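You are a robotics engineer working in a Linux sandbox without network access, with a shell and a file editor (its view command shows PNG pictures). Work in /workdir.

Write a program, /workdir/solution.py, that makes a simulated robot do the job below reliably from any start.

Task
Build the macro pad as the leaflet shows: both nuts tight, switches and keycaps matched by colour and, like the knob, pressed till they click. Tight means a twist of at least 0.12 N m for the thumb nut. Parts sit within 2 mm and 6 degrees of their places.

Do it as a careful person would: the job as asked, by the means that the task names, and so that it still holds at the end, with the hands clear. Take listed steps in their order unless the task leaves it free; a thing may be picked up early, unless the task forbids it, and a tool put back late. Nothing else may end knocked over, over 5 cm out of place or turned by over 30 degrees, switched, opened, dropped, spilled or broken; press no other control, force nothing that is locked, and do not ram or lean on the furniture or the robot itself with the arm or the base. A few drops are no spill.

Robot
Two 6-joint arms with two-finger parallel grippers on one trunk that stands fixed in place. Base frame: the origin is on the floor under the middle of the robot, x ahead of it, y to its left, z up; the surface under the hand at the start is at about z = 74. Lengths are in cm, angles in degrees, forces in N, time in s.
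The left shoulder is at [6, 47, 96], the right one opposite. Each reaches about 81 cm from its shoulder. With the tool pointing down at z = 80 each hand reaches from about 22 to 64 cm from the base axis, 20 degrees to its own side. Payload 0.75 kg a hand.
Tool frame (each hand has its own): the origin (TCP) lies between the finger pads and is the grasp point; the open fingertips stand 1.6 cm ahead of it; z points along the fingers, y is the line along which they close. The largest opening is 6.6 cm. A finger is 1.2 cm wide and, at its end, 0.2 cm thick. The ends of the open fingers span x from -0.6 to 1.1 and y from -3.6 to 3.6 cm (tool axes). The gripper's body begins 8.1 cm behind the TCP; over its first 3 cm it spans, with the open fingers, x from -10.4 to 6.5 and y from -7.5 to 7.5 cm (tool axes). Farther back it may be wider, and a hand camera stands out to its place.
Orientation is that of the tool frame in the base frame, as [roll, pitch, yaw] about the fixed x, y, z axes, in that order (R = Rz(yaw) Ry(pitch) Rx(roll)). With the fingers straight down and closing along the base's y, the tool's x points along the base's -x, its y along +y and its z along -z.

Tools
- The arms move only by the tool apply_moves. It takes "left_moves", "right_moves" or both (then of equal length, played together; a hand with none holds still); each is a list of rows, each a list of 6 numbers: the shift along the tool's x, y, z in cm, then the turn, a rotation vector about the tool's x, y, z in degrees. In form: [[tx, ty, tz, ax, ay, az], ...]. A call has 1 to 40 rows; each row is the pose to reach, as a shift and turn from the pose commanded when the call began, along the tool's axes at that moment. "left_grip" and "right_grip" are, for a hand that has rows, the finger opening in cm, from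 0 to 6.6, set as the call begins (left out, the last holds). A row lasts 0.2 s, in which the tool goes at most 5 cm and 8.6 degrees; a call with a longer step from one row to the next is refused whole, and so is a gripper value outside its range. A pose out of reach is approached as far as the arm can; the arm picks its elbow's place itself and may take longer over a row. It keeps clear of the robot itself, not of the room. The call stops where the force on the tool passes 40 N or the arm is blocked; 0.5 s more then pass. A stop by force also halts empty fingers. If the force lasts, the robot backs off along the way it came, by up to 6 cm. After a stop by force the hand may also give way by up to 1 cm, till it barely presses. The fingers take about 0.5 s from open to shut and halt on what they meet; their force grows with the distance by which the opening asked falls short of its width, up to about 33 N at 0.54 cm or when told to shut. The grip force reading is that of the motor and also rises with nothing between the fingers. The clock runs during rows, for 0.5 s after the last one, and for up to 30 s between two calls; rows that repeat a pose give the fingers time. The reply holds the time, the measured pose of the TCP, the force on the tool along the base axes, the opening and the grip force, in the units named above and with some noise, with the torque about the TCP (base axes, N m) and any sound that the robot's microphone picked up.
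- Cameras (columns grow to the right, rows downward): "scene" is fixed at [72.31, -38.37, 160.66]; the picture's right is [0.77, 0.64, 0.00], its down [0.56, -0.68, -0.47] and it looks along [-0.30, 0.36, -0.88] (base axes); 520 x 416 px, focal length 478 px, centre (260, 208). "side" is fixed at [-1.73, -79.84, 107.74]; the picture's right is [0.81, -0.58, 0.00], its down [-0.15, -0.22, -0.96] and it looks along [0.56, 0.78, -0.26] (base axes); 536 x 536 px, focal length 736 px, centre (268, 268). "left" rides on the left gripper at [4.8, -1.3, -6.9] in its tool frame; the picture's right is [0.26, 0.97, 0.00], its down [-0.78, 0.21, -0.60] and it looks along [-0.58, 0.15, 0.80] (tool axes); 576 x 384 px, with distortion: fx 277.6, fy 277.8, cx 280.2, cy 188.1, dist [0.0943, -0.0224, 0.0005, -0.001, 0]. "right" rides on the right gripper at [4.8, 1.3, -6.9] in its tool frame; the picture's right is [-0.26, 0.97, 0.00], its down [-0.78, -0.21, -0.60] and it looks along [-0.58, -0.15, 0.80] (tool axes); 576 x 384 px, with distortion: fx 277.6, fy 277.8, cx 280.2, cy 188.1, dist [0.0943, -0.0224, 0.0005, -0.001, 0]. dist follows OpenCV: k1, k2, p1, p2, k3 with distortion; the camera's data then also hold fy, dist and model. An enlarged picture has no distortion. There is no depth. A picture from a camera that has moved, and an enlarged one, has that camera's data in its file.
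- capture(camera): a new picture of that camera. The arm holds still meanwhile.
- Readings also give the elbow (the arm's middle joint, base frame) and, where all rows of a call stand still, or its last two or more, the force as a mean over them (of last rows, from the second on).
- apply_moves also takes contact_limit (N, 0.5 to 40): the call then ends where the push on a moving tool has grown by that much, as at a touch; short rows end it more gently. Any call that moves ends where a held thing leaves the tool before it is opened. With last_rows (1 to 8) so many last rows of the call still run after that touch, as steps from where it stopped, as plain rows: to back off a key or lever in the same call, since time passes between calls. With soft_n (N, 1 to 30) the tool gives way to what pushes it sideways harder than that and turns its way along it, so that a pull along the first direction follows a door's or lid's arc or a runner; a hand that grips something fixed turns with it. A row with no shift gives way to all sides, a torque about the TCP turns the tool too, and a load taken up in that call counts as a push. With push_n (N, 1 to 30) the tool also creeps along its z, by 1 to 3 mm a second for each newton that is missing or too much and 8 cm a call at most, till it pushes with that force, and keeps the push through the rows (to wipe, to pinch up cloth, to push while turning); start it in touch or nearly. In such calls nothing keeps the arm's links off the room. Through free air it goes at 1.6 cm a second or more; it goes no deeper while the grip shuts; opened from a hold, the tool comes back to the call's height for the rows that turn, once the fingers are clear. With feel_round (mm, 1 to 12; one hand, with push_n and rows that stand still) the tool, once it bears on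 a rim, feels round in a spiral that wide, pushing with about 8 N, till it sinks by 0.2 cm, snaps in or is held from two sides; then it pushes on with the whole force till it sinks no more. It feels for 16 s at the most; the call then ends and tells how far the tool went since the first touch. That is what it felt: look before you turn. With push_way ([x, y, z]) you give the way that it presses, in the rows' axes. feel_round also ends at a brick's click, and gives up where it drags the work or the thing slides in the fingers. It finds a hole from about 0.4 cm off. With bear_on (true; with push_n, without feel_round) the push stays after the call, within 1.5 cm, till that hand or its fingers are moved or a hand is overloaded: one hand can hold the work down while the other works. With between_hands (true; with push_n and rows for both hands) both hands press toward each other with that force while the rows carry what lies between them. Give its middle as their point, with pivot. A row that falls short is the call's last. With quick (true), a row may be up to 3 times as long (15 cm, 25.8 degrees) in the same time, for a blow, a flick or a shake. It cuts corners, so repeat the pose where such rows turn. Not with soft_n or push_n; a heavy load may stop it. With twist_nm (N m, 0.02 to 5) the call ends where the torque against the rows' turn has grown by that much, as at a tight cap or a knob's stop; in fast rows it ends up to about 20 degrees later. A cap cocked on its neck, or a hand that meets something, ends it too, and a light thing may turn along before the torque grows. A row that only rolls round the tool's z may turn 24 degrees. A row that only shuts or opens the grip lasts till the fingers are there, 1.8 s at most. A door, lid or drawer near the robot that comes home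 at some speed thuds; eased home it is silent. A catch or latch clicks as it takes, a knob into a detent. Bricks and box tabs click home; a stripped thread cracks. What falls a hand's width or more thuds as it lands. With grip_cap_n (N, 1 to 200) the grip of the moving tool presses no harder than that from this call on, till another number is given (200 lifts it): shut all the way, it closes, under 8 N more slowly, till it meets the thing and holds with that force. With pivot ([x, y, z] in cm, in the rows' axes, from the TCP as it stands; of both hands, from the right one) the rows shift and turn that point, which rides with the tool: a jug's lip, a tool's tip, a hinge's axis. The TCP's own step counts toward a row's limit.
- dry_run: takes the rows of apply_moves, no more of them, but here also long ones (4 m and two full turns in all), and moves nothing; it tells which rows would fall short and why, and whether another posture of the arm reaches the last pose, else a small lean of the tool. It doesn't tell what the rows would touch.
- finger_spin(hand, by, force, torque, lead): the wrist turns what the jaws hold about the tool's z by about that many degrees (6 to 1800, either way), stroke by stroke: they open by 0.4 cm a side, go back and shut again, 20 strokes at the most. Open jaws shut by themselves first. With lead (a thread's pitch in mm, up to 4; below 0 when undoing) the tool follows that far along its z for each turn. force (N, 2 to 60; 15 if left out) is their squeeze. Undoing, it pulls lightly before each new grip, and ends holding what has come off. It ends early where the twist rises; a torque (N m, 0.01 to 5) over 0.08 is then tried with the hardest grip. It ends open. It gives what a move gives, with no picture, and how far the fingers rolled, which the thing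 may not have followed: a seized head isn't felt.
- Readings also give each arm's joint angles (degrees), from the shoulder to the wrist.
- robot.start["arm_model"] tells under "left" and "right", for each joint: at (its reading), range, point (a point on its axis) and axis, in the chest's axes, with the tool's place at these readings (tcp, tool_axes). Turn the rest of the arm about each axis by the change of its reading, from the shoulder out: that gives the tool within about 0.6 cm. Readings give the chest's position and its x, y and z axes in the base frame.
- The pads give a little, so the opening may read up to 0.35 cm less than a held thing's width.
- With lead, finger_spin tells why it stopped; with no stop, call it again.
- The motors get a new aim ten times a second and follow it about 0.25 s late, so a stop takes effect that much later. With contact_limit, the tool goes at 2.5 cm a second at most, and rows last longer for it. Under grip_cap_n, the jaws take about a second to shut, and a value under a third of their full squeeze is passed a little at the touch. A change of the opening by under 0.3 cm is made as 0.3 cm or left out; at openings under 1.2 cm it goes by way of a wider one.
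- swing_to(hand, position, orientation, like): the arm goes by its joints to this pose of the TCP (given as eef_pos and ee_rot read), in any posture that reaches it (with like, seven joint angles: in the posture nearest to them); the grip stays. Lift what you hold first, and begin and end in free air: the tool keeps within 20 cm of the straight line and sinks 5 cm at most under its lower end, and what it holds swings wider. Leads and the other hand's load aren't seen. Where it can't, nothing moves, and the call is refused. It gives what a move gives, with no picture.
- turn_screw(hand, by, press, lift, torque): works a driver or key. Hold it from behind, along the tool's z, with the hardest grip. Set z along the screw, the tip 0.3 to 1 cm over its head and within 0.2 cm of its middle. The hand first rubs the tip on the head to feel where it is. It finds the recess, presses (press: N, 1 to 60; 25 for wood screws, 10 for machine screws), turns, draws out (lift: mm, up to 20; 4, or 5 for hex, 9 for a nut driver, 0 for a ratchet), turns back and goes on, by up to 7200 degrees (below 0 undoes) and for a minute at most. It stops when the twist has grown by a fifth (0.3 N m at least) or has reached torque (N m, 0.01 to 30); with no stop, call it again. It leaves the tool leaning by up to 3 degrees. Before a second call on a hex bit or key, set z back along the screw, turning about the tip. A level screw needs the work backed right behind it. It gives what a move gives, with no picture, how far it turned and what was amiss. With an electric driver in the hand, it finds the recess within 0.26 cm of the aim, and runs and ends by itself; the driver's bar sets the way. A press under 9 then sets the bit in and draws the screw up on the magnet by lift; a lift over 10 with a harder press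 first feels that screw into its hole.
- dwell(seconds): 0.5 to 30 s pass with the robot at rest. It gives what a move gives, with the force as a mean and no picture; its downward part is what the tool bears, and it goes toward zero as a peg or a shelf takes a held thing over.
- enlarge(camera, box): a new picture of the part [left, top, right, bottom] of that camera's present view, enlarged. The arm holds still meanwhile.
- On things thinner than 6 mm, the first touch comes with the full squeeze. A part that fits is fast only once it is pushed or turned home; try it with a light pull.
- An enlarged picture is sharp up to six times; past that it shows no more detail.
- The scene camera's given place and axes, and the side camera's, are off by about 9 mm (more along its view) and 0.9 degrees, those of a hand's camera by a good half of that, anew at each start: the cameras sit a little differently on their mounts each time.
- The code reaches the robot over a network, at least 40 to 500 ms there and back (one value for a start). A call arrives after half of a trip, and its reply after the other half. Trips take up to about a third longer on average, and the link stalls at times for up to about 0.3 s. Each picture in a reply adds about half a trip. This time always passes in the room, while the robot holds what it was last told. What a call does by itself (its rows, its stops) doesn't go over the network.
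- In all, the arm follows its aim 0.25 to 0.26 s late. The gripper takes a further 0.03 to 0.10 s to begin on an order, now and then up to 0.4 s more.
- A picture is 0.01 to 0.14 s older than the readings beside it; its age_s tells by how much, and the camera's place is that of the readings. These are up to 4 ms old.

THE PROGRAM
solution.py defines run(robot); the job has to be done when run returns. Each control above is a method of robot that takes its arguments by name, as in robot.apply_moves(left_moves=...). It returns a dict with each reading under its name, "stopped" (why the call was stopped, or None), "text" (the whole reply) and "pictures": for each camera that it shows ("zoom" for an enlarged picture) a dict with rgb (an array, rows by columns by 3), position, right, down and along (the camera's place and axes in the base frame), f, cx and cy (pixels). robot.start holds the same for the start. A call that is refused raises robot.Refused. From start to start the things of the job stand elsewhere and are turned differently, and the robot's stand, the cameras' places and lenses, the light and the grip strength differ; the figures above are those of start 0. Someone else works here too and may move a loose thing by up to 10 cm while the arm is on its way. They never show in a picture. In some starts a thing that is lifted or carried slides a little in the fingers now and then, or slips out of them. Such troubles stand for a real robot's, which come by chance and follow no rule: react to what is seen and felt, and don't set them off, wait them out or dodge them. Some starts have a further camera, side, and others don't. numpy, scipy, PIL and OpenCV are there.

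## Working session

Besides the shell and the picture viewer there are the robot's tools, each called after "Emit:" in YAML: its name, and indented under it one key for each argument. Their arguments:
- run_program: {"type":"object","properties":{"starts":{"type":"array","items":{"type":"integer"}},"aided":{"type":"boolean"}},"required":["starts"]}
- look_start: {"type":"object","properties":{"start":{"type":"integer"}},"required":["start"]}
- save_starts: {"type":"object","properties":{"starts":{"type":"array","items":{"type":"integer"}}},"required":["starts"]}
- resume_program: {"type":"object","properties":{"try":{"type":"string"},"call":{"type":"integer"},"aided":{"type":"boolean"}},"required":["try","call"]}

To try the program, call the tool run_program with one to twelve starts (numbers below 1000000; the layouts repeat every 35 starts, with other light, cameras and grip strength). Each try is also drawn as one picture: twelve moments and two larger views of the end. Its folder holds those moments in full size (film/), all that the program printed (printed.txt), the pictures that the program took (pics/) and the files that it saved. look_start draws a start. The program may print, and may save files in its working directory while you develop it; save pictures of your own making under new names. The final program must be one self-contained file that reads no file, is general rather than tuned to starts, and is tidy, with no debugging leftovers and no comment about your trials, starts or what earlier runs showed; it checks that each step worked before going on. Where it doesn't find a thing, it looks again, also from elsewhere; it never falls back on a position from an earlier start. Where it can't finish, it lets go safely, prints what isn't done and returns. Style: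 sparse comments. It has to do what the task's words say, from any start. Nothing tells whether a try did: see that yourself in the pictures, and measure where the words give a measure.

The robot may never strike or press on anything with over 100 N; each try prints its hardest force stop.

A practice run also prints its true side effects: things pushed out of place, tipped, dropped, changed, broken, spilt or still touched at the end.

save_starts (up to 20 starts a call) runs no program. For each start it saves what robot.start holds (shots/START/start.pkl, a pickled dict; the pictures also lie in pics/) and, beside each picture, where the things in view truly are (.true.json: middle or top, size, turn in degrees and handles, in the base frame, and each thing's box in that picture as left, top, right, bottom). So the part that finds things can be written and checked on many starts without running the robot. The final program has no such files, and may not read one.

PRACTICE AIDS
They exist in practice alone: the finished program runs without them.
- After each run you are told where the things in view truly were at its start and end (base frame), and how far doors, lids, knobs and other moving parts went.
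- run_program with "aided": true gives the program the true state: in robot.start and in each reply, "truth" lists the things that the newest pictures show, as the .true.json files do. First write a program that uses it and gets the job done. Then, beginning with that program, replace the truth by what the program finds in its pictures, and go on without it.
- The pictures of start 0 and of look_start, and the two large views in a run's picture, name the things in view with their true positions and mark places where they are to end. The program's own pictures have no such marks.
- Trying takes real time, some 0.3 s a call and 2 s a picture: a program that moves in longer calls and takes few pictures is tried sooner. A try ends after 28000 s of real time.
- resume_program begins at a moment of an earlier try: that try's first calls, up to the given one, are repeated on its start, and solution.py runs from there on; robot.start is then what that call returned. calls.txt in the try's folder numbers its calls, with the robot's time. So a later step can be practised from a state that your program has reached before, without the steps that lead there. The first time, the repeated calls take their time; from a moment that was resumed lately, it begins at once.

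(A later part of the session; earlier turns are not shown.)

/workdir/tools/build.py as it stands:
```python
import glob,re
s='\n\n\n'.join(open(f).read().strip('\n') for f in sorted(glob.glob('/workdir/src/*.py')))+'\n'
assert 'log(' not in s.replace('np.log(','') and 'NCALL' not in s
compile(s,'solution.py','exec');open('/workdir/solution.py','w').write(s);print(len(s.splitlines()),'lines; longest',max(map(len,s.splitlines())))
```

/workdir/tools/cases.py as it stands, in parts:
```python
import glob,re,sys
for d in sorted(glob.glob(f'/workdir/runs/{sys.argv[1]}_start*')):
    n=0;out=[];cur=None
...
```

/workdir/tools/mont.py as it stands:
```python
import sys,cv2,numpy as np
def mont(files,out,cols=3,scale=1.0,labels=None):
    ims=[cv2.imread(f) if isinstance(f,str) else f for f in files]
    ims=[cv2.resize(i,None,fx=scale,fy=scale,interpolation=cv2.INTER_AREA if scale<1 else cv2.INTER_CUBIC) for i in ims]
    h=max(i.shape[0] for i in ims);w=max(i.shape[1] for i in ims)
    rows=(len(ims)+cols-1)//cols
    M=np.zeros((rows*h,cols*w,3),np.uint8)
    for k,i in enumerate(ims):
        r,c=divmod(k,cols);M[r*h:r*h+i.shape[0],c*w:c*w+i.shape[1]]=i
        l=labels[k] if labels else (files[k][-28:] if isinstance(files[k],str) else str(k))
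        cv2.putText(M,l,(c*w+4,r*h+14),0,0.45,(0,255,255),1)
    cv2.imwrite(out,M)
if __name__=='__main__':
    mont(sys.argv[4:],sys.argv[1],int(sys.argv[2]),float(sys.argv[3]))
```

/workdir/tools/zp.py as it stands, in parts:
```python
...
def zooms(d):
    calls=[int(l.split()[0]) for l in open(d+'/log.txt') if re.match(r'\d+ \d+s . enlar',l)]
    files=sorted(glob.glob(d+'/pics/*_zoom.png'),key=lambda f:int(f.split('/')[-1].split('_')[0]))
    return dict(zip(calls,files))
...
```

View /tmp/m2.png

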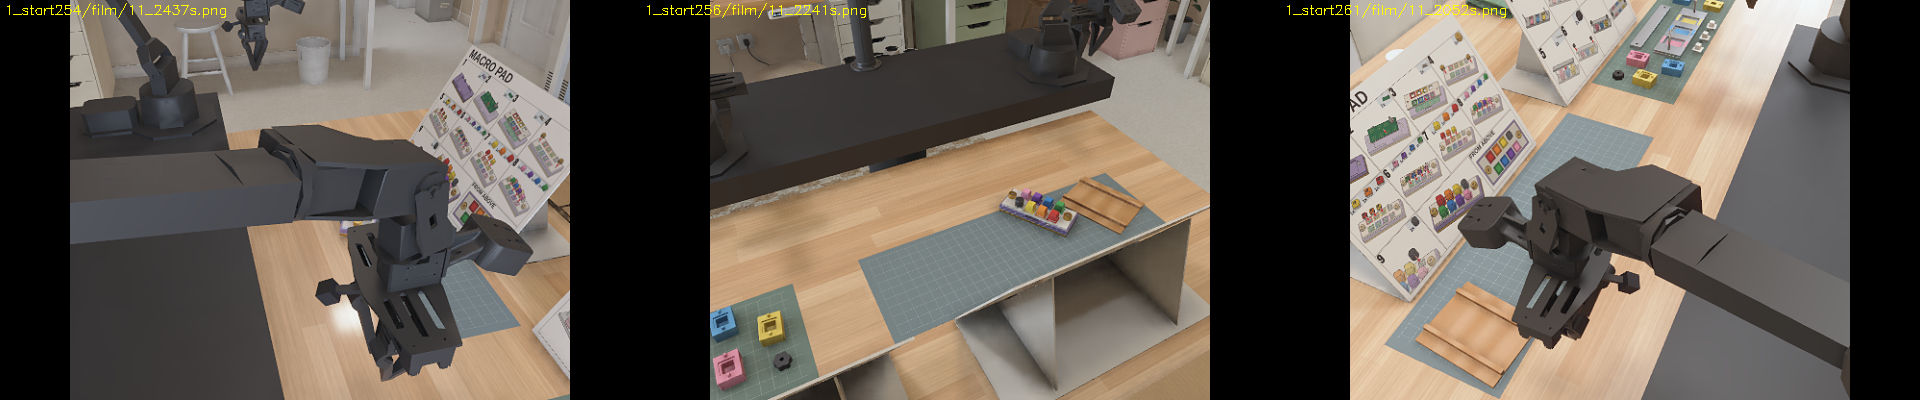

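```bash
cd /workdir; cat > tools/ends.py <<'E'
# python tools/ends.py NNN out [starts] : last close-ups of both ends of the pad in each try
import sys,glob,cv2,numpy as np
ims=[]
for d in sorted(glob.glob(f'/workdir/runs/{sys.argv[1]}_start*')):
    if sys.argv[3:] and d.split('start')[1] not in sys.argv[3:]:continue
    fs=sorted(glob.glob(d+'/pics/*_zoom.png'),key=lambda f:int(f.split('/')[-1].split('_')[0]))
    def share(f):
        h=cv2.cvtColor(cv2.imread(f),cv2.COLOR_BGR2HSV);s=h[...,1]>110
        return min((s&(h[...,0]>45)&(h[...,0]<80)).mean(),(s&((h[...,0]<6)|(h[...,0]>174))).mean())
    g=next((f for f in fs[::-1] if share(f)>0.015),fs[-1])
    im=np.hstack([cv2.resize(cv2.imread(f),(315,210),interpolation=cv2.INTER_AREA) for f in (g,fs[-1])])
    for c,w in(((0,0,0),4),((255,255,255),1)):cv2.putText(im,d.split('start')[1],(4,20),0,.7,c,w)
    ims.append(im)
ims+=[ims[0]*0]*(-len(ims)%3)
cv2.imwrite(sys.argv[2],np.vstack([np.hstack(ims[k:k+3]) for k in range(0,len(ims),3)]))
E
python tools/ends.py 061 /tmp/ends061.png 254 256 261
```

```text
(no output)
```

View /tmp/ends061.png

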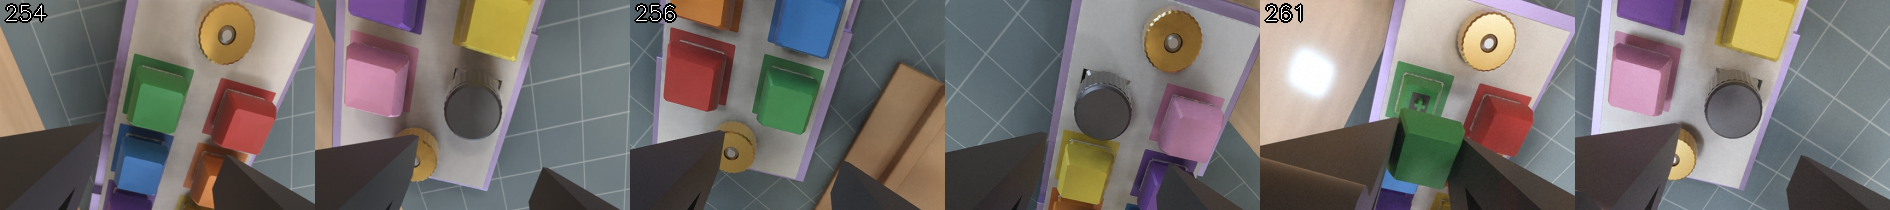

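```bash
cd /workdir; python tools/build.py; cp solution.py dev/solution_063.py; diff dev/solution_061.py solution.py
```

```text
2136 lines; longest 134
891c891
<     def usable(self, arm, pose):
---
>     def usable(self, arm, pose, stretch=False):
893c893
<         if q is None or q[1] > 67.5 or q[2] < 36 or q[4] < 12 or np.any(np.abs(q[3::2]) > (100, 160)) or self.overreach(pose) > 0:
---
>         if q is None or q[1] > 67.5 + 1.5 * stretch or q[2] < 36 or q[4] < 12 or np.any(np.abs(q[3::2]) > (100, 160)):
898c898
<         return np.all(clearance > np.r_[GUARDS[:, 3], [0.3] * len(BODY)]) and z.min() > TABLE + 1.5
---
>         return np.all(clearance > np.r_[GUARDS[:, 3], [0.3] * len(BODY)]) and z.min() > TABLE + 1.5 and self.overreach(pose) <= 0
1425,1426c1425,1426
<     def approachable(self, arm, pose, distance=4.5):
<         return all(self.usable(arm, p) for p in (pose, self.backed(pose, distance), lifted(aloft(pose), 1)))
---
>     def approachable(self, arm, pose, distance=4.5, stretch=False):
>         return all(self.usable(arm, p, stretch) for p in (pose, self.backed(pose, distance), lifted(aloft(pose), 1)))
1428c1428
<     def options(self, thing):
---
>     def options(self, thing, stretch=False):
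1437a1438,1439
>             elif stretch:
>                 leans, spares, skews = (40, 45, 49), (0, 0.2, 0.4), (*skews, *1.4 * np.array(skews[3:]))
1444,1446c1446,1449
<     def open_ways(self, thing):
<         ways = (Way(arm, thing, *option) for arm in self.arms if arm.reach(thing.spot) < 76 for option in self.options(thing))
<         return [way for way in ways if way.slant < 55 and self.approachable(way.arm, thing.pose @ way.local, standoff(thing))]
---
>     def open_ways(self, thing, stretch=False):
>         arms = [arm for arm in self.arms if arm.reach(thing.spot) < 76]
>         ways = (Way(arm, thing, *option) for arm in arms for option in self.options(thing, stretch))
>         return [w for w in ways if w.slant < 55 and self.approachable(w.arm, thing.pose @ w.local, standoff(thing), stretch)]
1496a1500
>         ways = ways or self.open_ways(thing, stretch=True)
1561a1566,1568
>         if thing.kind not in LARGE:
>             self.forget(thing)
>             self.follow_hints()
```

Emit:
run_program:
  starts: [265,266,267,268,269,270,271,272,273,274,275,293]

```text
start 265: the program ran to its end; ended at 2378 s after 1347 calls; force stops 0; side effects: none; picture: runs/063_start265/film.png
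truly, at the start (base frame, cm): macro pad case middle [49.0, 11.0, 75.6], turned -78.0 degrees; circuit board middle [33.7, 11.1, 75.3], turned 168.0 degrees; switch plate middle [51.0, 33.0, 75.5], turned -81.0 degrees; thumb nut middle [37.0, 21.8, 74.5], turned -137.0 degrees; thumb nut middle [36.3, 15.5, 74.5], turned -54.0 degrees; pad switch middle [34.2, 3.0, 74.8], turned -101.0 degrees; pad switch middle [19.6, 3.3, 74.8], turned -152.0 degrees; pad switch middle [32.0, -8.4, 74.8], turned 51.0 degrees; pad switch middle [28.7, -18.8, 74.8], turned -38.0 degrees; pad switch middle [37.9, 0.5, 74.8], turned 47.0 degrees; pad switch middle [39.9, -6.9, 74.8], turned -96.0 degrees; pad switch middle [36.4, -7.0, 74.8], turned -109.0 degrees; pad keycap middle [42.7, -2.5, 74.6], turned -119.0 degrees; pad keycap middle [47.3, -4.1, 74.6], turned -113.0 degrees; pad keycap middle [41.6, -13.8, 74.6], turned -121.0 degrees; pad keycap middle [56.8, -16.3, 74.6], turned 46.0 degrees
truly, at the end (base frame, cm): macro pad case middle [45.8, 12.5, 75.6], turned -105.0 degrees; circuit board middle [46.1, 12.4, 76.5], turned -105.0 degrees; switch plate middle [45.8, 12.5, 76.0], turned -105.0 degrees; thumb nut middle [44.1, 6.4, 76.8], turned -142.0 degrees; thumb nut middle [47.5, 18.7, 76.8], turned -49.0 degrees; pad switch middle [43.2, 9.1, 76.6], turned -15.0 degrees; pad switch middle [47.0, 10.8, 76.6], turned -15.0 degrees; pad switch middle [43.9, 11.6, 76.6], turned 165.0 degrees; pad switch middle [47.7, 13.3, 76.6], turned 165.0 degrees; pad keycap middle [43.9, 11.6, 77.5], turned 165.0 degrees; pad keycap middle [47.0, 10.8, 77.5], turned 165.0 degrees; pad keycap middle [44.6, 14.1, 77.5], turned 165.0 degrees; pad keycap middle [48.4, 15.8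, 77.5], turned -15.0 degrees; pad keycap middle [47.7, 13.3, 77.5], turned 165.0 degrees; pad keycap middle [43.2, 9.1, 77.5], turned -106.0 degrees; pad keycap middle [45.3, 16.6, 77.5], turned -105.0 degrees
the board: stopped in row 1 (left hand): the held thing left the tool; the commanded pose is now the 
The macro pad is built.

start 266: the program ran to its end; ended at 2916 s after 1551 calls; force stops 0; side effects: none; picture: runs/063_start266/film.png
truly, at the start (base frame, cm): macro pad case middle [47.0, 8.0, 75.6], turned -90.0 degrees; circuit board middle [36.0, 14.2, 75.9], turned -140.0 degrees; switch plate middle [48.9, 31.2, 75.5], turned -73.0 degrees; thumb nut middle [31.9, 14.0, 74.5], turned -48.0 degrees; thumb nut middle [34.4, 5.3, 74.5], turned -110.0 degrees; pad switch middle [38.3, -5.1, 74.8], turned -135.0 degrees; pad switch middle [21.1, 2.4, 74.8], turned -20.0 degrees; pad switch middle [45.0, -20.2, 74.8], turned 160.0 degrees; pad switch middle [29.2, -22.2, 74.8], turned -149.0 degrees; pad switch middle [54.4, 5.9, 74.8], turned -79.0 degrees; pad switch middle [45.4, -7.6, 74.8], turned -77.0 degrees; pad switch middle [40.3, -14.5, 74.8], turned -119.0 degrees; pad keycap middle [52.4, -4.6, 74.6], turned -62.0 degrees; pad keycap middle [42.5, -2.8, 74.6], turned -100.0 degrees; pad keycap middle [38.1, -9.5, 74.6], turned -27.0 degrees; pad keycap middle [44.3, -12.7, 74.6], turned -120.0 degrees
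truly, at the end (base frame, cm): macro pad case middle [45.3, 11.9, 75.6], turned -128.0 degrees; circuit board middle [45.5, 11.8, 76.5], turned -128.0 degrees; switch plate middle [45.3, 12.0, 76.0], turned -128.0 degrees; thumb nut middle [41.3, 6.9, 76.8], turned -34.0 degrees; thumb nut middle [49.2, 17.0, 76.8], turned -101.0 degrees; pad switch middle [46.4, 16.0, 76.6], turned -39.0 degrees; pad switch middle [48.9, 14.0, 76.6], turned -38.0 degrees; pad switch middle [41.6, 9.9, 76.6], turned -38.0 degrees; pad switch middle [44.8, 14.0, 76.6], turned 142.0 degrees; pad switch middle [45.7, 10.0, 76.6], turned 142.0 degrees; pad switch middle [43.2, 11.9, 76.6], turned -128.0 degrees; pad switch middle [47.3, 12.0, 76.6], turned 142.0 degrees; pad keycap middle [43.2, 11.9, 77.5], turned -128.0 degrees; pad keycap middle [45.7, 10.0, 77.5], turned 142.0 degrees; pad keycap middle [44.8, 14.0, 77.5], turned -128.0 degrees; pad keycap middle [48.9, 14.0, 77.5], turned -38.0 degrees
the pink switch: stopped in row 4 (right hand): the held thing left the tool; the commanded pose is now the
the pink switch: the switch cannot be got hold of
the pink switch: the left hand cannot reach [30.1 -0.  77.3]
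The macro pad is built.

start 267: the program ran to its end; ended at 2300 s after 1320 calls; force stops 0; side effects: none; picture: runs/063_start267/film.png
truly, at the start (base frame, cm): macro pad case middle [46.6, 11.1, 75.6], turned -87.0 degrees; circuit board middle [29.5, 30.4, 76.0], turned 70.0 degrees; switch plate middle [45.0, 31.0, 75.5], turned -77.0 degrees; thumb nut middle [31.7, 10.7, 74.5], turned -26.0 degrees; thumb nut middle [40.3, 7.8, 74.5], turned 179.0 degrees; pad switch middle [30.6, 3.2, 74.8], turned -42.0 degrees; pad switch middle [22.7, -4.2, 74.8], turned 62.0 degrees; pad switch middle [36.3, -24.1, 74.8], turned 134.0 degrees; pad switch middle [27.4, -19.8, 74.8], turned 40.0 degrees; pad switch middle [52.8, 7.1, 74.8], turned -170.0 degrees; pad switch middle [45.7, -0.3, 74.8], turned -93.0 degrees; pad switch middle [33.8, -11.1, 74.8], turned -60.0 degrees; pad keycap middle [40.1, -5.1, 74.6], turned -179.0 degrees; pad keycap middle [47.6, -5.6, 74.6], turned -83.0 degrees; pad keycap middle [42.4, -9.0, 74.6], turned -136.0 degrees; pad keycap middle [43.2, -19.2, 74.6], turned -91.0 degrees
truly, at the end (base frame, cm): macro pad case middle [43.1, 11.0, 75.6], turned -115.0 degrees; circuit board middle [43.4, 10.8, 76.5], turned -115.0 degrees; switch plate middle [43.1, 10.9, 76.0], turned -115.0 degrees; thumb nut middle [40.4, 5.2, 76.8], turned -23.0 degrees; thumb nut middle [45.8, 16.8, 76.8], turned -163.0 degrees; pad switch middle [43.3, 15.1, 76.6], turned -115.0 degrees; pad switch middle [40.0, 8.1, 76.6], turned 65.0 degrees; pad switch middle [44.0, 9.1, 76.6], turned 65.0 degrees; pad switch middle [41.1, 10.4, 76.6], turned 155.0 degrees; pad switch middle [45.1, 11.4, 76.6], turned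 -115.0 degrees; pad keycap middle [41.1, 10.4, 77.5], turned 65.0 degrees; pad keycap middle [44.0, 9.1, 77.5], turned -116.0 degrees; pad keycap middle [42.2, 12.8, 77.5], turned 155.0 degrees; pad keycap middle [46.2, 13.8, 77.5], turned -117.0 degrees; pad keycap middle [45.1, 11.4, 77.5], turned 155.0 degrees; pad keycap middle [40.0, 8.1, 77.5], turned -25.0 degrees
The macro pad is built.

start 268: the program ran to its end; ended at 2581 s after 1428 calls; force stops 0; side effects: none; picture: runs/063_start268/film.png
truly, at the start (base frame, cm): macro pad case middle [51.9, 1.2, 75.6], turned 99.0 degrees; circuit board middle [32.3, 24.0, 76.0], turned 178.0 degrees; switch plate middle [46.5, 23.9, 75.5], turned -87.0 degrees; thumb nut middle [34.4, 12.0, 74.5], turned 114.0 degrees; thumb nut middle [28.4, 0.9, 74.5], turned 159.0 degrees; pad switch middle [34.7, -8.9, 74.8], turned 128.0 degrees; pad switch middle [22.8, -7.1, 74.8], turned 137.0 degrees; pad switch middle [22.5, -11.7, 74.8], turned 126.0 degrees; pad switch middle [37.7, -17.2, 74.8], turned 18.0 degrees; pad switch middle [35.9, 7.6, 74.8], turned -148.0 degrees; pad switch middle [42.3, -11.6, 74.8], turned -68.0 degrees; pad switch middle [36.8, -21.2, 74.8], turned -91.0 degrees; pad keycap middle [38.6, 0.3, 74.6], turned -102.0 degrees; pad keycap middle [46.7, -12.4, 74.6], turned -68.0 degrees; pad keycap middle [50.4, -18.9, 74.6], turned -101.0 degrees; pad keycap middle [36.8, -30.8, 74.6], turned -145.0 degrees
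truly, at the end (base frame, cm): macro pad case middle [36.5, 9.7, 75.6], turned 143.0 degrees; circuit board middle [36.3, 9.4, 76.5], turned 143.0 degrees; switch plate middle [36.5, 9.7, 76.0], turned 143.0 degrees; thumb nut middle [31.4, 13.5, 76.8], turned 90.0 degrees; thumb nut middle [41.6, 5.8, 76.8], turned -176.0 degrees; pad switch middle [40.6, 8.6, 76.6], turned 143.0 degrees; pad switch middle [34.4, 13.3, 76.6], turned -127.0 degrees; pad switch middle [38.5, 10.2, 76.6], turned 53.0 degrees; pad switch middle [34.5, 9.2, 76.6], turned -127.0 degrees; pad switch middle [36.5, 11.7, 76.6], turned -37.0 degrees; pad switch middle [36.6, 7.6, 76.6], turned -37.0 degrees; pad keycap middle [36.5, 11.7, 77.5], turned -37.0 degrees; pad keycap middle [34.5, 9.2, 77.5], turned -37.0 degrees; pad keycap middle [38.5, 10.2, 77.5], turned -37.0 degrees; pad keycap middle [38.7, 6.0, 77.5], turned -127.0 degrees; pad keycap middle [36.6, 7.6, 77.5], turned -37.0 degrees
The macro pad is built.

start 269: the program ran to its end; ended at 2548 s after 1456 calls; force stops 0; side effects: none; picture: runs/063_start269/film.png
truly, at the start (base frame, cm): macro pad case middle [45.1, 3.3, 75.6], turned -114.0 degrees; circuit board middle [29.2, 7.9, 76.0], turned 64.0 degrees; switch plate middle [50.8, 24.9, 75.5], turned -71.0 degrees; thumb nut middle [30.2, -2.9, 74.5], turned 83.0 degrees; pad switch middle [25.6, -2.5, 74.8], turned 68.0 degrees; pad switch middle [33.7, -16.8, 74.8], turned -76.0 degrees; pad switch middle [40.1, -23.8, 74.8], turned 66.0 degrees; pad switch middle [26.2, -13.2, 74.8], turned -146.0 degrees; pad switch middle [42.1, -11.8, 74.8], turned -70.0 degrees; pad switch middle [33.1, -7.2, 74.8], turned -70.0 degrees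; pad switch middle [37.3, -19.7, 74.8], turned -103.0 degrees; pad keycap middle [48.8, -9.0, 74.6], turned 31.0 degrees; pad keycap middle [45.5, -16.2, 74.6], turned -97.0 degrees; pad keycap middle [53.9, -24.3, 74.6], turned -89.0 degrees; pad keycap middle [44.8, -28.3, 74.6], turned 150.0 degrees; pad keycap middle [55.0, -6.4, 74.6], turned -38.0 degrees
truly, at the end (base frame, cm): macro pad case middle [38.6, 8.9, 75.6], turned -171.0 degrees; circuit board middle [38.7, 8.6, 76.5], turned -171.0 degrees; switch plate middle [38.6, 8.9, 76.0], turned -171.0 degrees; thumb nut middle [45.0, 9.9, 76.8], turned -36.0 degrees; thumb nut middle [32.3, 7.9, 76.8], turned 97.0 degrees; pad switch middle [42.2, 11.0, 76.6], turned -171.0 degrees; pad switch middle [42.7, 7.9, 76.6], turned 99.0 degrees; pad switch middle [34.5, 9.8, 76.6], turned 99.0 degrees; pad switch middle [39.6, 10.6, 76.6], turned 9.0 degrees; pad switch middle [37.6, 7.1, 76.6], turned 99.0 degrees; pad switch middle [37.1, 10.2, 76.6], turned 9.0 degrees; pad switch middle [40.1, 7.5, 76.6], turned 9.0 degrees; pad keycap middle [37.1, 10.2, 77.5], turned -171.0 degrees; pad keycap middle [37.6, 7.1, 77.5], turned -80.0 degrees; pad keycap middle [39.6, 10.6, 77.5], turned 9.0 degrees; pad keycap middle [42.7, 7.9, 77.5], turned -171.0 degrees
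The macro pad is built.

start 270: the program ran to its end; ended at 2406 s after 1275 calls; force stops 0; side effects: none; picture: runs/063_start270/film.png
truly, at the start (base frame, cm): macro pad case middle [50.2, 16.1, 75.6], turned -77.0 degrees; circuit board middle [29.2, 28.3, 75.3], turned 116.0 degrees; switch plate middle [48.3, 34.7, 75.5], turned -103.0 degrees; thumb nut middle [26.7, 13.7, 74.5], turned -167.0 degrees; thumb nut middle [38.2, -0.4, 74.5], turned -59.0 degrees; pad switch middle [38.8, 6.2, 74.8], turned 116.0 degrees; pad switch middle [26.3, 9.4, 74.8], turned -73.0 degrees; pad switch middle [39.2, -11.0, 74.8], turned -124.0 degrees; pad switch middle [37.8, -16.4, 74.8], turned -48.0 degrees; pad switch middle [31.5, 11.0, 74.8], turned -122.0 degrees; pad switch middle [39.3, -4.3, 74.8], turned -123.0 degrees; pad switch middle [31.4, 0.6, 74.8], turned -97.0 degrees; pad keycap middle [43.7, -0.2, 74.6], turned -78.0 degrees; pad keycap middle [43.3, -4.2, 74.6], turned -78.0 degrees; pad keycap middle [46.0, -14.8, 74.6], turned 150.0 degrees; pad keycap middle [46.4, -20.7, 74.6], turned -70.0 degrees
truly, at the end (base frame, cm): macro pad case middle [46.5, 15.9, 75.6], turned -105.0 degrees; circuit board middle [46.8, 15.9, 76.5], turned -105.0 degrees; switch plate middle [46.6, 15.9, 76.0], turned -105.0 degrees; thumb nut middle [44.8, 9.8, 76.8], turned 170.0 degrees; thumb nut middle [48.2, 22.1, 76.8], turned -46.0 degrees; pad switch middle [46.0, 20.1, 76.6], turned 75.0 degrees; pad switch middle [49.1, 19.2, 76.6], turned -106.0 degrees; pad switch middle [44.0, 12.5, 76.6], turned 165.0 degrees; pad switch middle [45.4, 17.6, 76.6], turned -105.0 degrees; pad switch middle [47.7, 14.2, 76.6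], turned 165.0 degrees; pad switch middle [44.7, 15.0, 76.6], turned 165.0 degrees; pad switch middle [48.4, 16.7, 76.6], turned -105.0 degrees; pad keycap middle [44.7, 15.0, 77.5], turned -106.0 degrees; pad keycap middle [47.7, 14.2, 77.5], turned -105.0 degrees; pad keycap middle [45.4, 17.6, 77.5], turned 75.0 degrees; pad keycap middle [49.1, 19.2, 77.5], turned -105.0 degrees
The macro pad is built.

start 271: the program ran to its end; ended at 2258 s after 1436 calls; force stops 0; side effects: none; picture: runs/063_start271/film.png
truly, at the start (base frame, cm): macro pad case middle [54.4, 10.3, 75.6], turned 117.0 degrees; circuit board middle [37.2, 30.9, 75.5], turned -160.0 degrees; switch plate middle [54.6, 30.6, 75.5], turned -92.0 degrees; thumb nut middle [36.2, 10.1, 74.5], turned -164.0 degrees; thumb nut middle [35.1, 14.4, 74.5], turned 139.0 degrees; pad switch middle [37.5, 2.6, 74.8], turned 108.0 degrees; pad switch middle [37.2, -1.6, 74.8], turned -125.0 degrees; pad switch middle [29.5, -2.6, 74.8], turned -18.0 degrees; pad switch middle [36.6, -13.4, 74.8], turned -129.0 degrees; pad switch middle [42.5, -2.3, 74.8], turned -98.0 degrees; pad switch middle [59.8, -4.8, 74.8], turned 78.0 degrees; pad switch middle [44.4, -7.0, 74.8], turned -125.0 degrees; pad keycap middle [44.2, 4.1, 74.6], turned -75.0 degrees; pad keycap middle [45.7, -11.4, 74.6], turned -83.0 degrees; pad keycap middle [50.5, -12.1, 74.6], turned -124.0 degrees; pad keycap middle [52.9, -27.2, 74.6], turned -84.0 degrees
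truly, at the end (base frame, cm): macro pad case middle [42.1, 16.2, 75.6], turned 136.0 degrees; circuit board middle [41.9, 16.0, 76.5], turned 136.0 degrees; switch plate middle [42.1, 16.2, 76.0], turned 136.0 degrees; thumb nut middle [37.5, 20.7, 76.8], turned -172.0 degrees; thumb nut middle [46.6, 11.8, 76.8], turned 134.0 degrees; pad switch middle [46.0, 14.6, 76.6], turned 136.0 degrees; pad switch middle [43.8, 12.4, 76.6], turned -134.0 degrees; pad switch middle [40.4, 20.1, 76.6], turned -44.0 degrees; pad switch middle [44.1, 16.5, 76.6], turned -134.0 degrees; pad switch middle [40.0, 16.0, 76.6], turned -134.0 degrees; pad switch middle [42.3, 18.3, 76.6], turned 46.0 degrees; pad switch middle [41.9, 14.2, 76.6], turned -134.0 degrees; pad keycap middle [42.3, 18.3, 77.5], turned -44.0 degrees; pad keycap middle [40.0, 16.0, 77.5], turned -44.0 degrees; pad keycap middle [44.1, 16.5, 77.5], turned -134.0 degrees; pad keycap middle [43.8, 12.4, 77.5], turned -44.0 degrees
the red switch: the red switch does not enter its place
The macro pad is built.

start 272: the program ran to its end; ended at 2943 s after 1510 calls; force stops 0; side effects: none; picture: runs/063_start272/film.png
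truly, at the start (base frame, cm): macro pad case middle [49.3, 4.9, 75.6], turned 123.0 degrees; circuit board middle [33.5, 4.5, 76.0], turned 122.0 degrees; switch plate middle [45.2, 25.4, 75.5], turned -89.0 degrees; thumb nut middle [34.3, 1.2, 74.5], turned -130.0 degrees; thumb nut middle [32.5, -5.5, 74.5], turned -60.0 degrees; pad switch middle [38.8, -6.3, 74.8], turned -99.0 degrees; pad switch middle [37.2, -19.5, 74.8], turned 48.0 degrees; pad switch middle [32.1, -20.5, 74.8], turned 99.0 degrees; pad switch middle [24.2, -22.5, 74.8], turned 174.0 degrees; pad switch middle [48.2, -10.7, 74.8], turned -117.0 degrees; pad switch middle [32.2, -11.7, 74.8], turned 157.0 degrees; pad switch middle [33.8, -15.3, 74.8], turned -171.0 degrees; pad keycap middle [44.6, -6.6, 74.6], turned 28.0 degrees; pad keycap middle [42.1, -12.5, 74.6], turned -78.0 degrees; pad keycap middle [45.2, -18.6, 74.6], turned -129.0 degrees; pad keycap middle [51.8, -26.3, 74.6], turned -110.0 degrees
truly, at the end (base frame, cm): macro pad case middle [35.8, 9.5, 75.6], turned 147.0 degrees; circuit board middle [35.7, 9.2, 76.5], turned 147.0 degrees; switch plate middle [35.8, 9.5, 76.0], turned 147.0 degrees; thumb nut middle [30.4, 13.0, 76.8], turned -143.0 degrees; thumb nut middle [41.2, 6.1, 76.8], turned -151.0 degrees; pad switch middle [39.9, 8.7, 76.6], turned -123.0 degrees; pad switch middle [38.2, 6.0, 76.6], turned 57.0 degrees; pad switch middle [33.4, 13.0, 76.6], turned 148.0 degrees; pad switch middle [37.7, 10.1, 76.6], turned -123.0 degrees; pad switch middle [33.8, 8.9, 76.6], turned -123.0 degrees; pad switch middle [35.6, 11.5, 76.6], turned 148.0 degrees; pad switch middle [36.0, 7.4, 76.6], turned -123.0 degrees; pad keycap middle [35.6, 11.5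, 77.5], turned 58.0 degrees; pad keycap middle [33.8, 8.9, 77.5], turned -33.0 degrees; pad keycap middle [37.7, 10.1, 77.5], turned -123.0 degrees; pad keycap middle [38.2, 6.0, 77.5], turned -33.0 degrees
The macro pad is built.

start 273: the program ran to its end; ended at 2261 s after 1385 calls; force stops 0; side effects: none; picture: runs/063_start273/film.png
truly, at the start (base frame, cm): macro pad case middle [53.1, 15.3, 75.6], turned -88.0 degrees; circuit board middle [40.2, 14.0, 76.1], turned 151.0 degrees; switch plate middle [43.5, 33.9, 75.5], turned -85.0 degrees; thumb nut middle [54.5, 28.0, 74.5], turned 21.0 degrees; pad switch middle [44.1, 6.1, 74.8], turned 105.0 degrees; pad switch middle [34.5, -4.1, 74.8], turned -123.0 degrees; pad switch middle [44.0, -7.0, 74.8], turned -110.0 degrees; pad switch middle [41.2, -12.0, 74.8], turned -62.0 degrees; pad switch middle [43.2, -0.8, 74.8], turned -63.0 degrees; pad switch middle [57.2, 3.0, 74.8], turned -1.0 degrees; pad switch middle [51.0, -6.5, 74.8], turned -54.0 degrees; pad keycap middle [48.6, 4.5, 74.6], turned -148.0 degrees; pad keycap middle [48.8, -11.1, 74.6], turned 43.0 degrees; pad keycap middle [53.1, 0.0, 74.6], turned -111.0 degrees; pad keycap middle [48.8, -16.8, 74.6], turned 137.0 degrees; pad keycap middle [60.6, 11.2, 74.6], turned -108.0 degrees
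truly, at the end (base frame, cm): macro pad case middle [49.4, 16.7, 75.6], turned -117.0 degrees; circuit board middle [49.6, 16.5, 76.5], turned -117.0 degrees; switch plate middle [49.4, 16.6, 76.0], turned -117.0 degrees; thumb nut middle [52.3, 22.4, 76.8], turned 9.0 degrees; thumb nut middle [46.5, 11.0, 76.8], turned -142.0 degrees; pad switch middle [49.7, 20.8, 76.6], turned 63.0 degrees; pad switch middle [52.6, 19.4, 76.6], turned 153.0 degrees; pad switch middle [46.3, 13.9, 76.6], turned 153.0 degrees; pad switch middle [48.6, 18.5, 76.6], turned -117.0 degrees; pad switch middle [50.3, 14.8, 76.6], turned -117.0 degrees; pad switch middle [47.4, 16.2, 76.6], turned -117.0 degrees; pad switch middle [51.4, 17.1, 76.6], turned -117.0 degrees; pad keycap middle [47.4, 16.2, 77.5], turned 153.0 degrees; pad keycap middle [50.3, 14.8, 77.5], turned -26.0 degrees; pad keycap middle [48.6, 18.5, 77.5], turned 153.0 degrees; pad keycap middle [52.6, 19.4, 77.5], turned 64.0 degrees
The macro pad is built.

start 274: the program ran to its end; ended at 2079 s after 1296 calls; force stops 0; side effects: none; picture: runs/063_start274/film.png
truly, at the start (base frame, cm): macro pad case middle [44.3, 18.6, 75.6], turned -174.0 degrees; circuit board middle [37.9, 37.1, 76.0], turned -29.0 degrees; switch plate middle [55.1, 36.4, 75.5], turned -75.0 degrees; thumb nut middle [47.4, 6.7, 74.5], turned -101.0 degrees; thumb nut middle [43.4, 5.7, 74.5], turned 103.0 degrees; pad switch middle [51.8, 10.6, 74.8], turned 109.0 degrees; pad switch middle [42.0, -3.1, 74.8], turned -146.0 degrees; pad switch middle [35.2, 1.4, 74.8], turned 172.0 degrees; pad switch middle [27.2, -5.8, 74.8], turned -170.0 degrees; pad switch middle [46.1, 2.0, 74.8], turned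 -122.0 degrees; pad switch middle [42.4, -7.0, 74.8], turned -36.0 degrees; pad switch middle [42.1, -14.1, 74.8], turned -68.0 degrees; pad keycap middle [54.1, 2.6, 74.6], turned -139.0 degrees; pad keycap middle [58.3, 9.5, 74.6], turned -86.0 degrees; pad keycap middle [45.8, -16.5, 74.6], turned 21.0 degrees; pad keycap middle [52.5, -20.2, 74.6], turned 54.0 degrees
truly, at the end (base frame, cm): macro pad case middle [44.5, 18.8, 75.6], turned -175.0 degrees; circuit board middle [44.5, 18.5, 76.5], turned -175.0 degrees; switch plate middle [44.5, 18.8, 76.0], turned -175.0 degrees; thumb nut middle [38.1, 18.3, 76.8], turned -115.0 degrees; thumb nut middle [50.8, 19.4, 76.8], turned 77.0 degrees; pad switch middle [48.3, 20.8, 76.6], turned -175.0 degrees; pad switch middle [48.6, 17.6, 76.6], turned 5.0 degrees; pad switch middle [40.5, 20.1, 76.6], turned -85.0 degrees; pad switch middle [45.7, 20.5, 76.6], turned -85.0 degrees; pad switch middle [43.4, 17.1, 76.6], turned -85.0 degrees; pad switch middle [43.1, 20.3, 76.6], turned 5.0 degrees; pad switch middle [46.0, 17.3, 76.6], turned 4.0 degrees; pad keycap middle [43.1, 20.3, 77.5], turned -84.0 degrees; pad keycap middle [43.4, 17.1, 77.5], turned -84.0 degrees; pad keycap middle [45.7, 20.5, 77.5], turned 95.0 degrees; pad keycap middle [48.6, 17.6, 77.5], turned 95.0 degrees
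The macro pad is built.

start 275: the program ran to its end; ended at 1921 s after 1162 calls; force stops 0; side effects: none; picture: runs/063_start275/film.png
truly, at the start (base frame, cm): macro pad case middle [49.0, 23.7, 75.6], turned -105.0 degrees; circuit board middle [36.5, 15.0, 75.3], turned -46.0 degrees; switch plate middle [48.9, 45.5, 75.5], turned -94.0 degrees; thumb nut middle [30.8, 32.1, 74.5], turned -31.0 degrees; thumb nut middle [32.8, 25.2, 74.5], turned 179.0 degrees; pad switch middle [24.5, 17.6, 74.8], turned 67.0 degrees; pad switch middle [22.5, 11.6, 74.8], turned 27.0 degrees; pad switch middle [51.6, -2.1, 74.8], turned -51.0 degrees; pad switch middle [28.7, 1.5, 74.8], turned -108.0 degrees; pad switch middle [45.4, 8.6, 74.8], turned -94.0 degrees; pad switch middle [45.3, 12.4, 74.8], turned -109.0 degrees; pad switch middle [43.8, -1.4, 74.8], turned 159.0 degrees; pad keycap middle [41.6, 5.1, 74.6], turned -75.0 degrees; pad keycap middle [46.6, 4.6, 74.6], turned -64.0 degrees; pad keycap middle [36.1, -5.5, 74.6], turned 178.0 degrees; pad keycap middle [38.6, -11.7, 74.6], turned -130.0 degrees
truly, at the end (base frame, cm): macro pad case middle [47.8, 23.8, 75.6], turned -96.0 degrees; circuit board middle [48.1, 23.7, 76.5], turned -96.0 degrees; switch plate middle [47.8, 23.7, 76.0], turned -96.0 degrees; thumb nut middle [48.4, 30.2, 76.8], turned -36.0 degrees; thumb nut middle [47.1, 17.4, 76.8], turned -178.0 degrees; pad switch middle [45.8, 20.0, 76.6], turned -96.0 degrees; pad switch middle [49.3, 22.3, 76.6], turned 175.0 degrees; pad switch middle [46.1, 22.6, 76.6], turned 174.0 degrees; pad switch middle [49.5, 24.9, 76.6], turned 174.0 degrees; pad keycap middle [46.1, 22.6, 77.5], turned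 -96.0 degrees; pad keycap middle [49.3, 22.3, 77.5], turned 174.0 degrees; pad keycap middle [46.3, 25.2, 77.5], turned 84.0 degrees; pad keycap middle [49.8, 27.5, 77.5], turned 175.0 degrees; pad keycap middle [49.5, 24.9, 77.5], turned 174.0 degrees; pad keycap middle [45.8, 20.0, 77.5], turned 174.0 degrees; pad keycap middle [46.6, 27.8, 77.5], turned -5.0 degrees
The macro pad is built.

start 293: the program ran to its end; ended at 2269 s after 1312 calls; force stops 0; side effects: none; picture: runs/063_start293/film.png
truly, at the start (base frame, cm): macro pad case middle [52.6, 12.8, 75.6], turned -85.0 degrees; circuit board middle [38.4, 23.9, 75.3], turned -78.0 degrees; switch plate middle [54.0, 33.0, 75.5], turned -97.0 degrees; thumb nut middle [44.0, 11.3, 74.5], turned -20.0 degrees; thumb nut middle [32.4, 15.1, 74.5], turned -146.0 degrees; pad switch middle [36.6, 12.9, 74.8], turned -159.0 degrees; pad switch middle [41.2, -2.6, 74.8], turned -18.0 degrees; pad switch middle [40.6, -14.2, 74.8], turned -87.0 degrees; pad switch middle [37.8, -9.0, 74.8], turned -62.0 degrees; pad switch middle [35.9, 5.5, 74.8], turned -1.0 degrees; pad switch middle [41.0, 3.4, 74.8], turned 109.0 degrees; pad switch middle [46.6, -14.6, 74.8], turned -40.0 degrees; pad keycap middle [53.9, -0.8, 74.6], turned 152.0 degrees; pad keycap middle [53.2, -5.5, 74.6], turned -109.0 degrees; pad keycap middle [49.0, -0.8, 74.6], turned -116.0 degrees; pad keycap middle [55.6, -20.4, 74.6], turned -146.0 degrees
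truly, at the end (base frame, cm): macro pad case middle [47.3, 15.1, 75.6], turned -126.0 degrees; circuit board middle [47.5, 14.9, 76.5], turned -126.0 degrees; switch plate middle [47.3, 15.1, 76.0], turned -126.0 degrees; thumb nut middle [51.0, 20.4, 76.8], turned -43.0 degrees; thumb nut middle [43.6, 9.9, 76.8], turned -139.0 degrees; pad switch middle [48.2, 19.2, 76.6], turned -36.0 degrees; pad switch middle [50.8, 17.4, 76.6], turned 55.0 degrees; pad switch middle [43.7, 12.9, 76.6], turned -126.0 degrees; pad switch middle [46.7, 17.1, 76.6], turned -126.0 degrees; pad switch middle [47.8, 13.1, 76.6], turned -36.0 degrees; pad switch middle [45.2, 15.0, 76.6], turned 54.0 degrees; pad switch middle [49.3, 15.3, 76.6], turned -126.0 degrees; pad keycap middle [45.2, 15.0, 77.5], turned 144.0 degrees; pad keycap middle [47.8, 13.1, 77.5], turned 144.0 degrees; pad keycap middle [46.7, 17.1, 77.5], turned 144.0 degrees; pad keycap middle [50.8, 17.4, 77.5], turned -35.0 degrees
The macro pad is built.
```

```bash
cd /workdir; cmp solution.py dev/solution_063.py && cmp solution.py runs/063_start265/solution.py && echo same; sed -i 's/share(f)>0.015/share(f)>0.006/' tools/ends.py; python tools/ends.py 063 /tmp/ends063.png; python tools/mont.py /tmp/m3.png 4 0.75 runs/063_start*/film/11_*.png; for d in runs/063_start*; do echo $d; cat $d/printed.txt; done
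```

```text
same
runs/063_start265
the board: stopped in row 1 (left hand): the held thing left the tool; the commanded pose is now the 
The macro pad is built.
runs/063_start266
the pink switch: stopped in row 4 (right hand): the held thing left the tool; the commanded pose is now the
the pink switch: the switch cannot be got hold of
the pink switch: the left hand cannot reach [30.1 -0.  77.3]
The macro pad is built.
runs/063_start267
The macro pad is built.
runs/063_start268
The macro pad is built.
runs/063_start269
The macro pad is built.
runs/063_start270
The macro pad is built.
runs/063_start271
the red switch: the red switch does not enter its place
The macro pad is built.
runs/063_start272
The macro pad is built.
runs/063_start273
The macro pad is built.
runs/063_start274
The macro pad is built.
runs/063_start275
The macro pad is built.
runs/063_start293
The macro pad is built.
```

View /tmp/ends063.png

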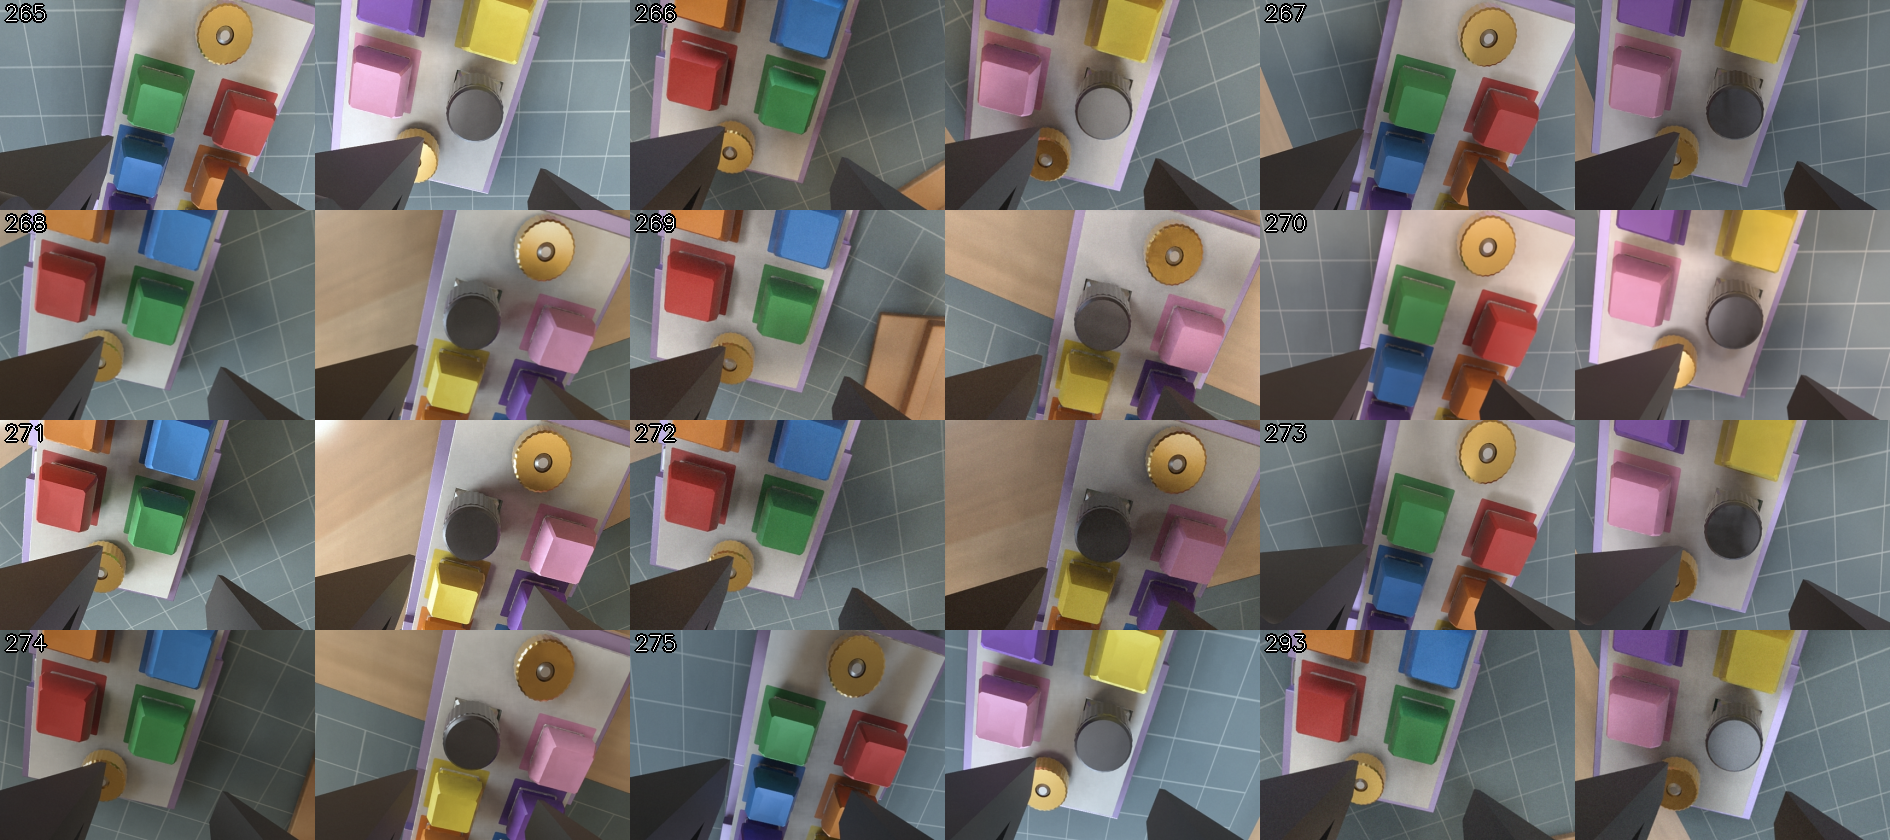

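View /tmp/m3.png

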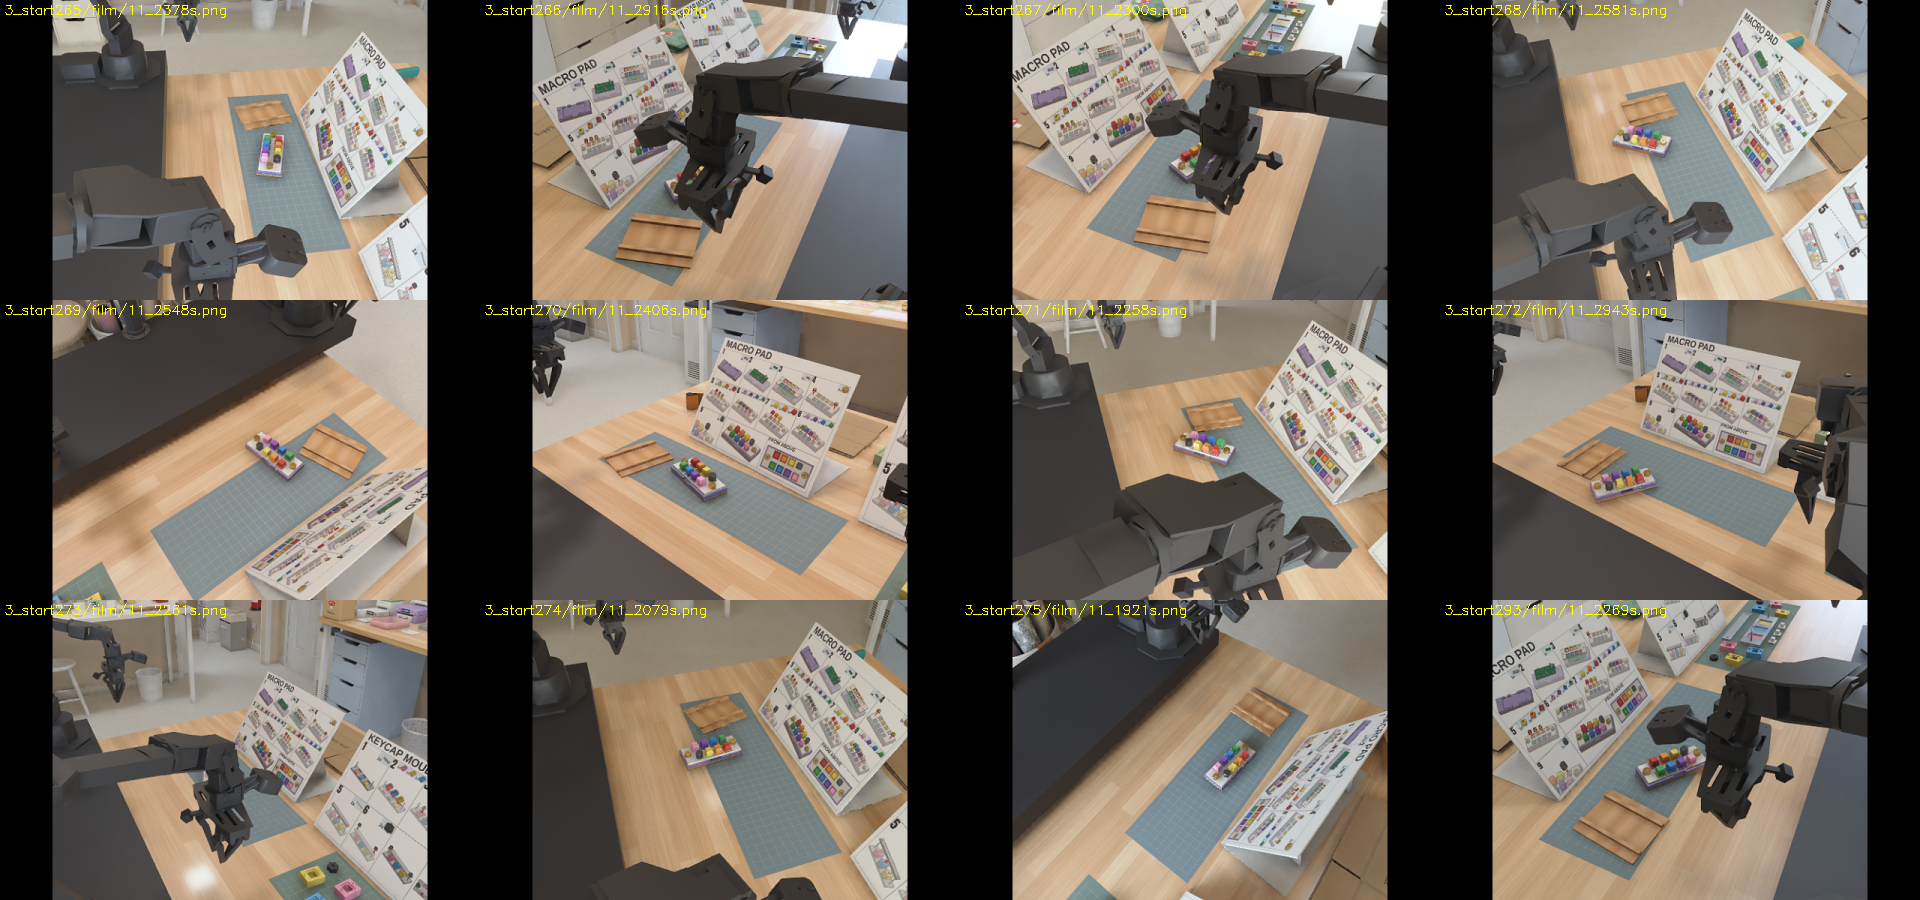

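```bash
cd /workdir && cmp solution.py dev/solution_063.py && echo "identical to the tested build" && python3 -m py_compile solution.py && echo compiles && wc -l solution.py && grep -nE "truth|open\(|pickle|imwrite|imread|np\.load|np\.save" solution.py | head
```

```text
identical to the tested build
compiles
2136 solution.py
```

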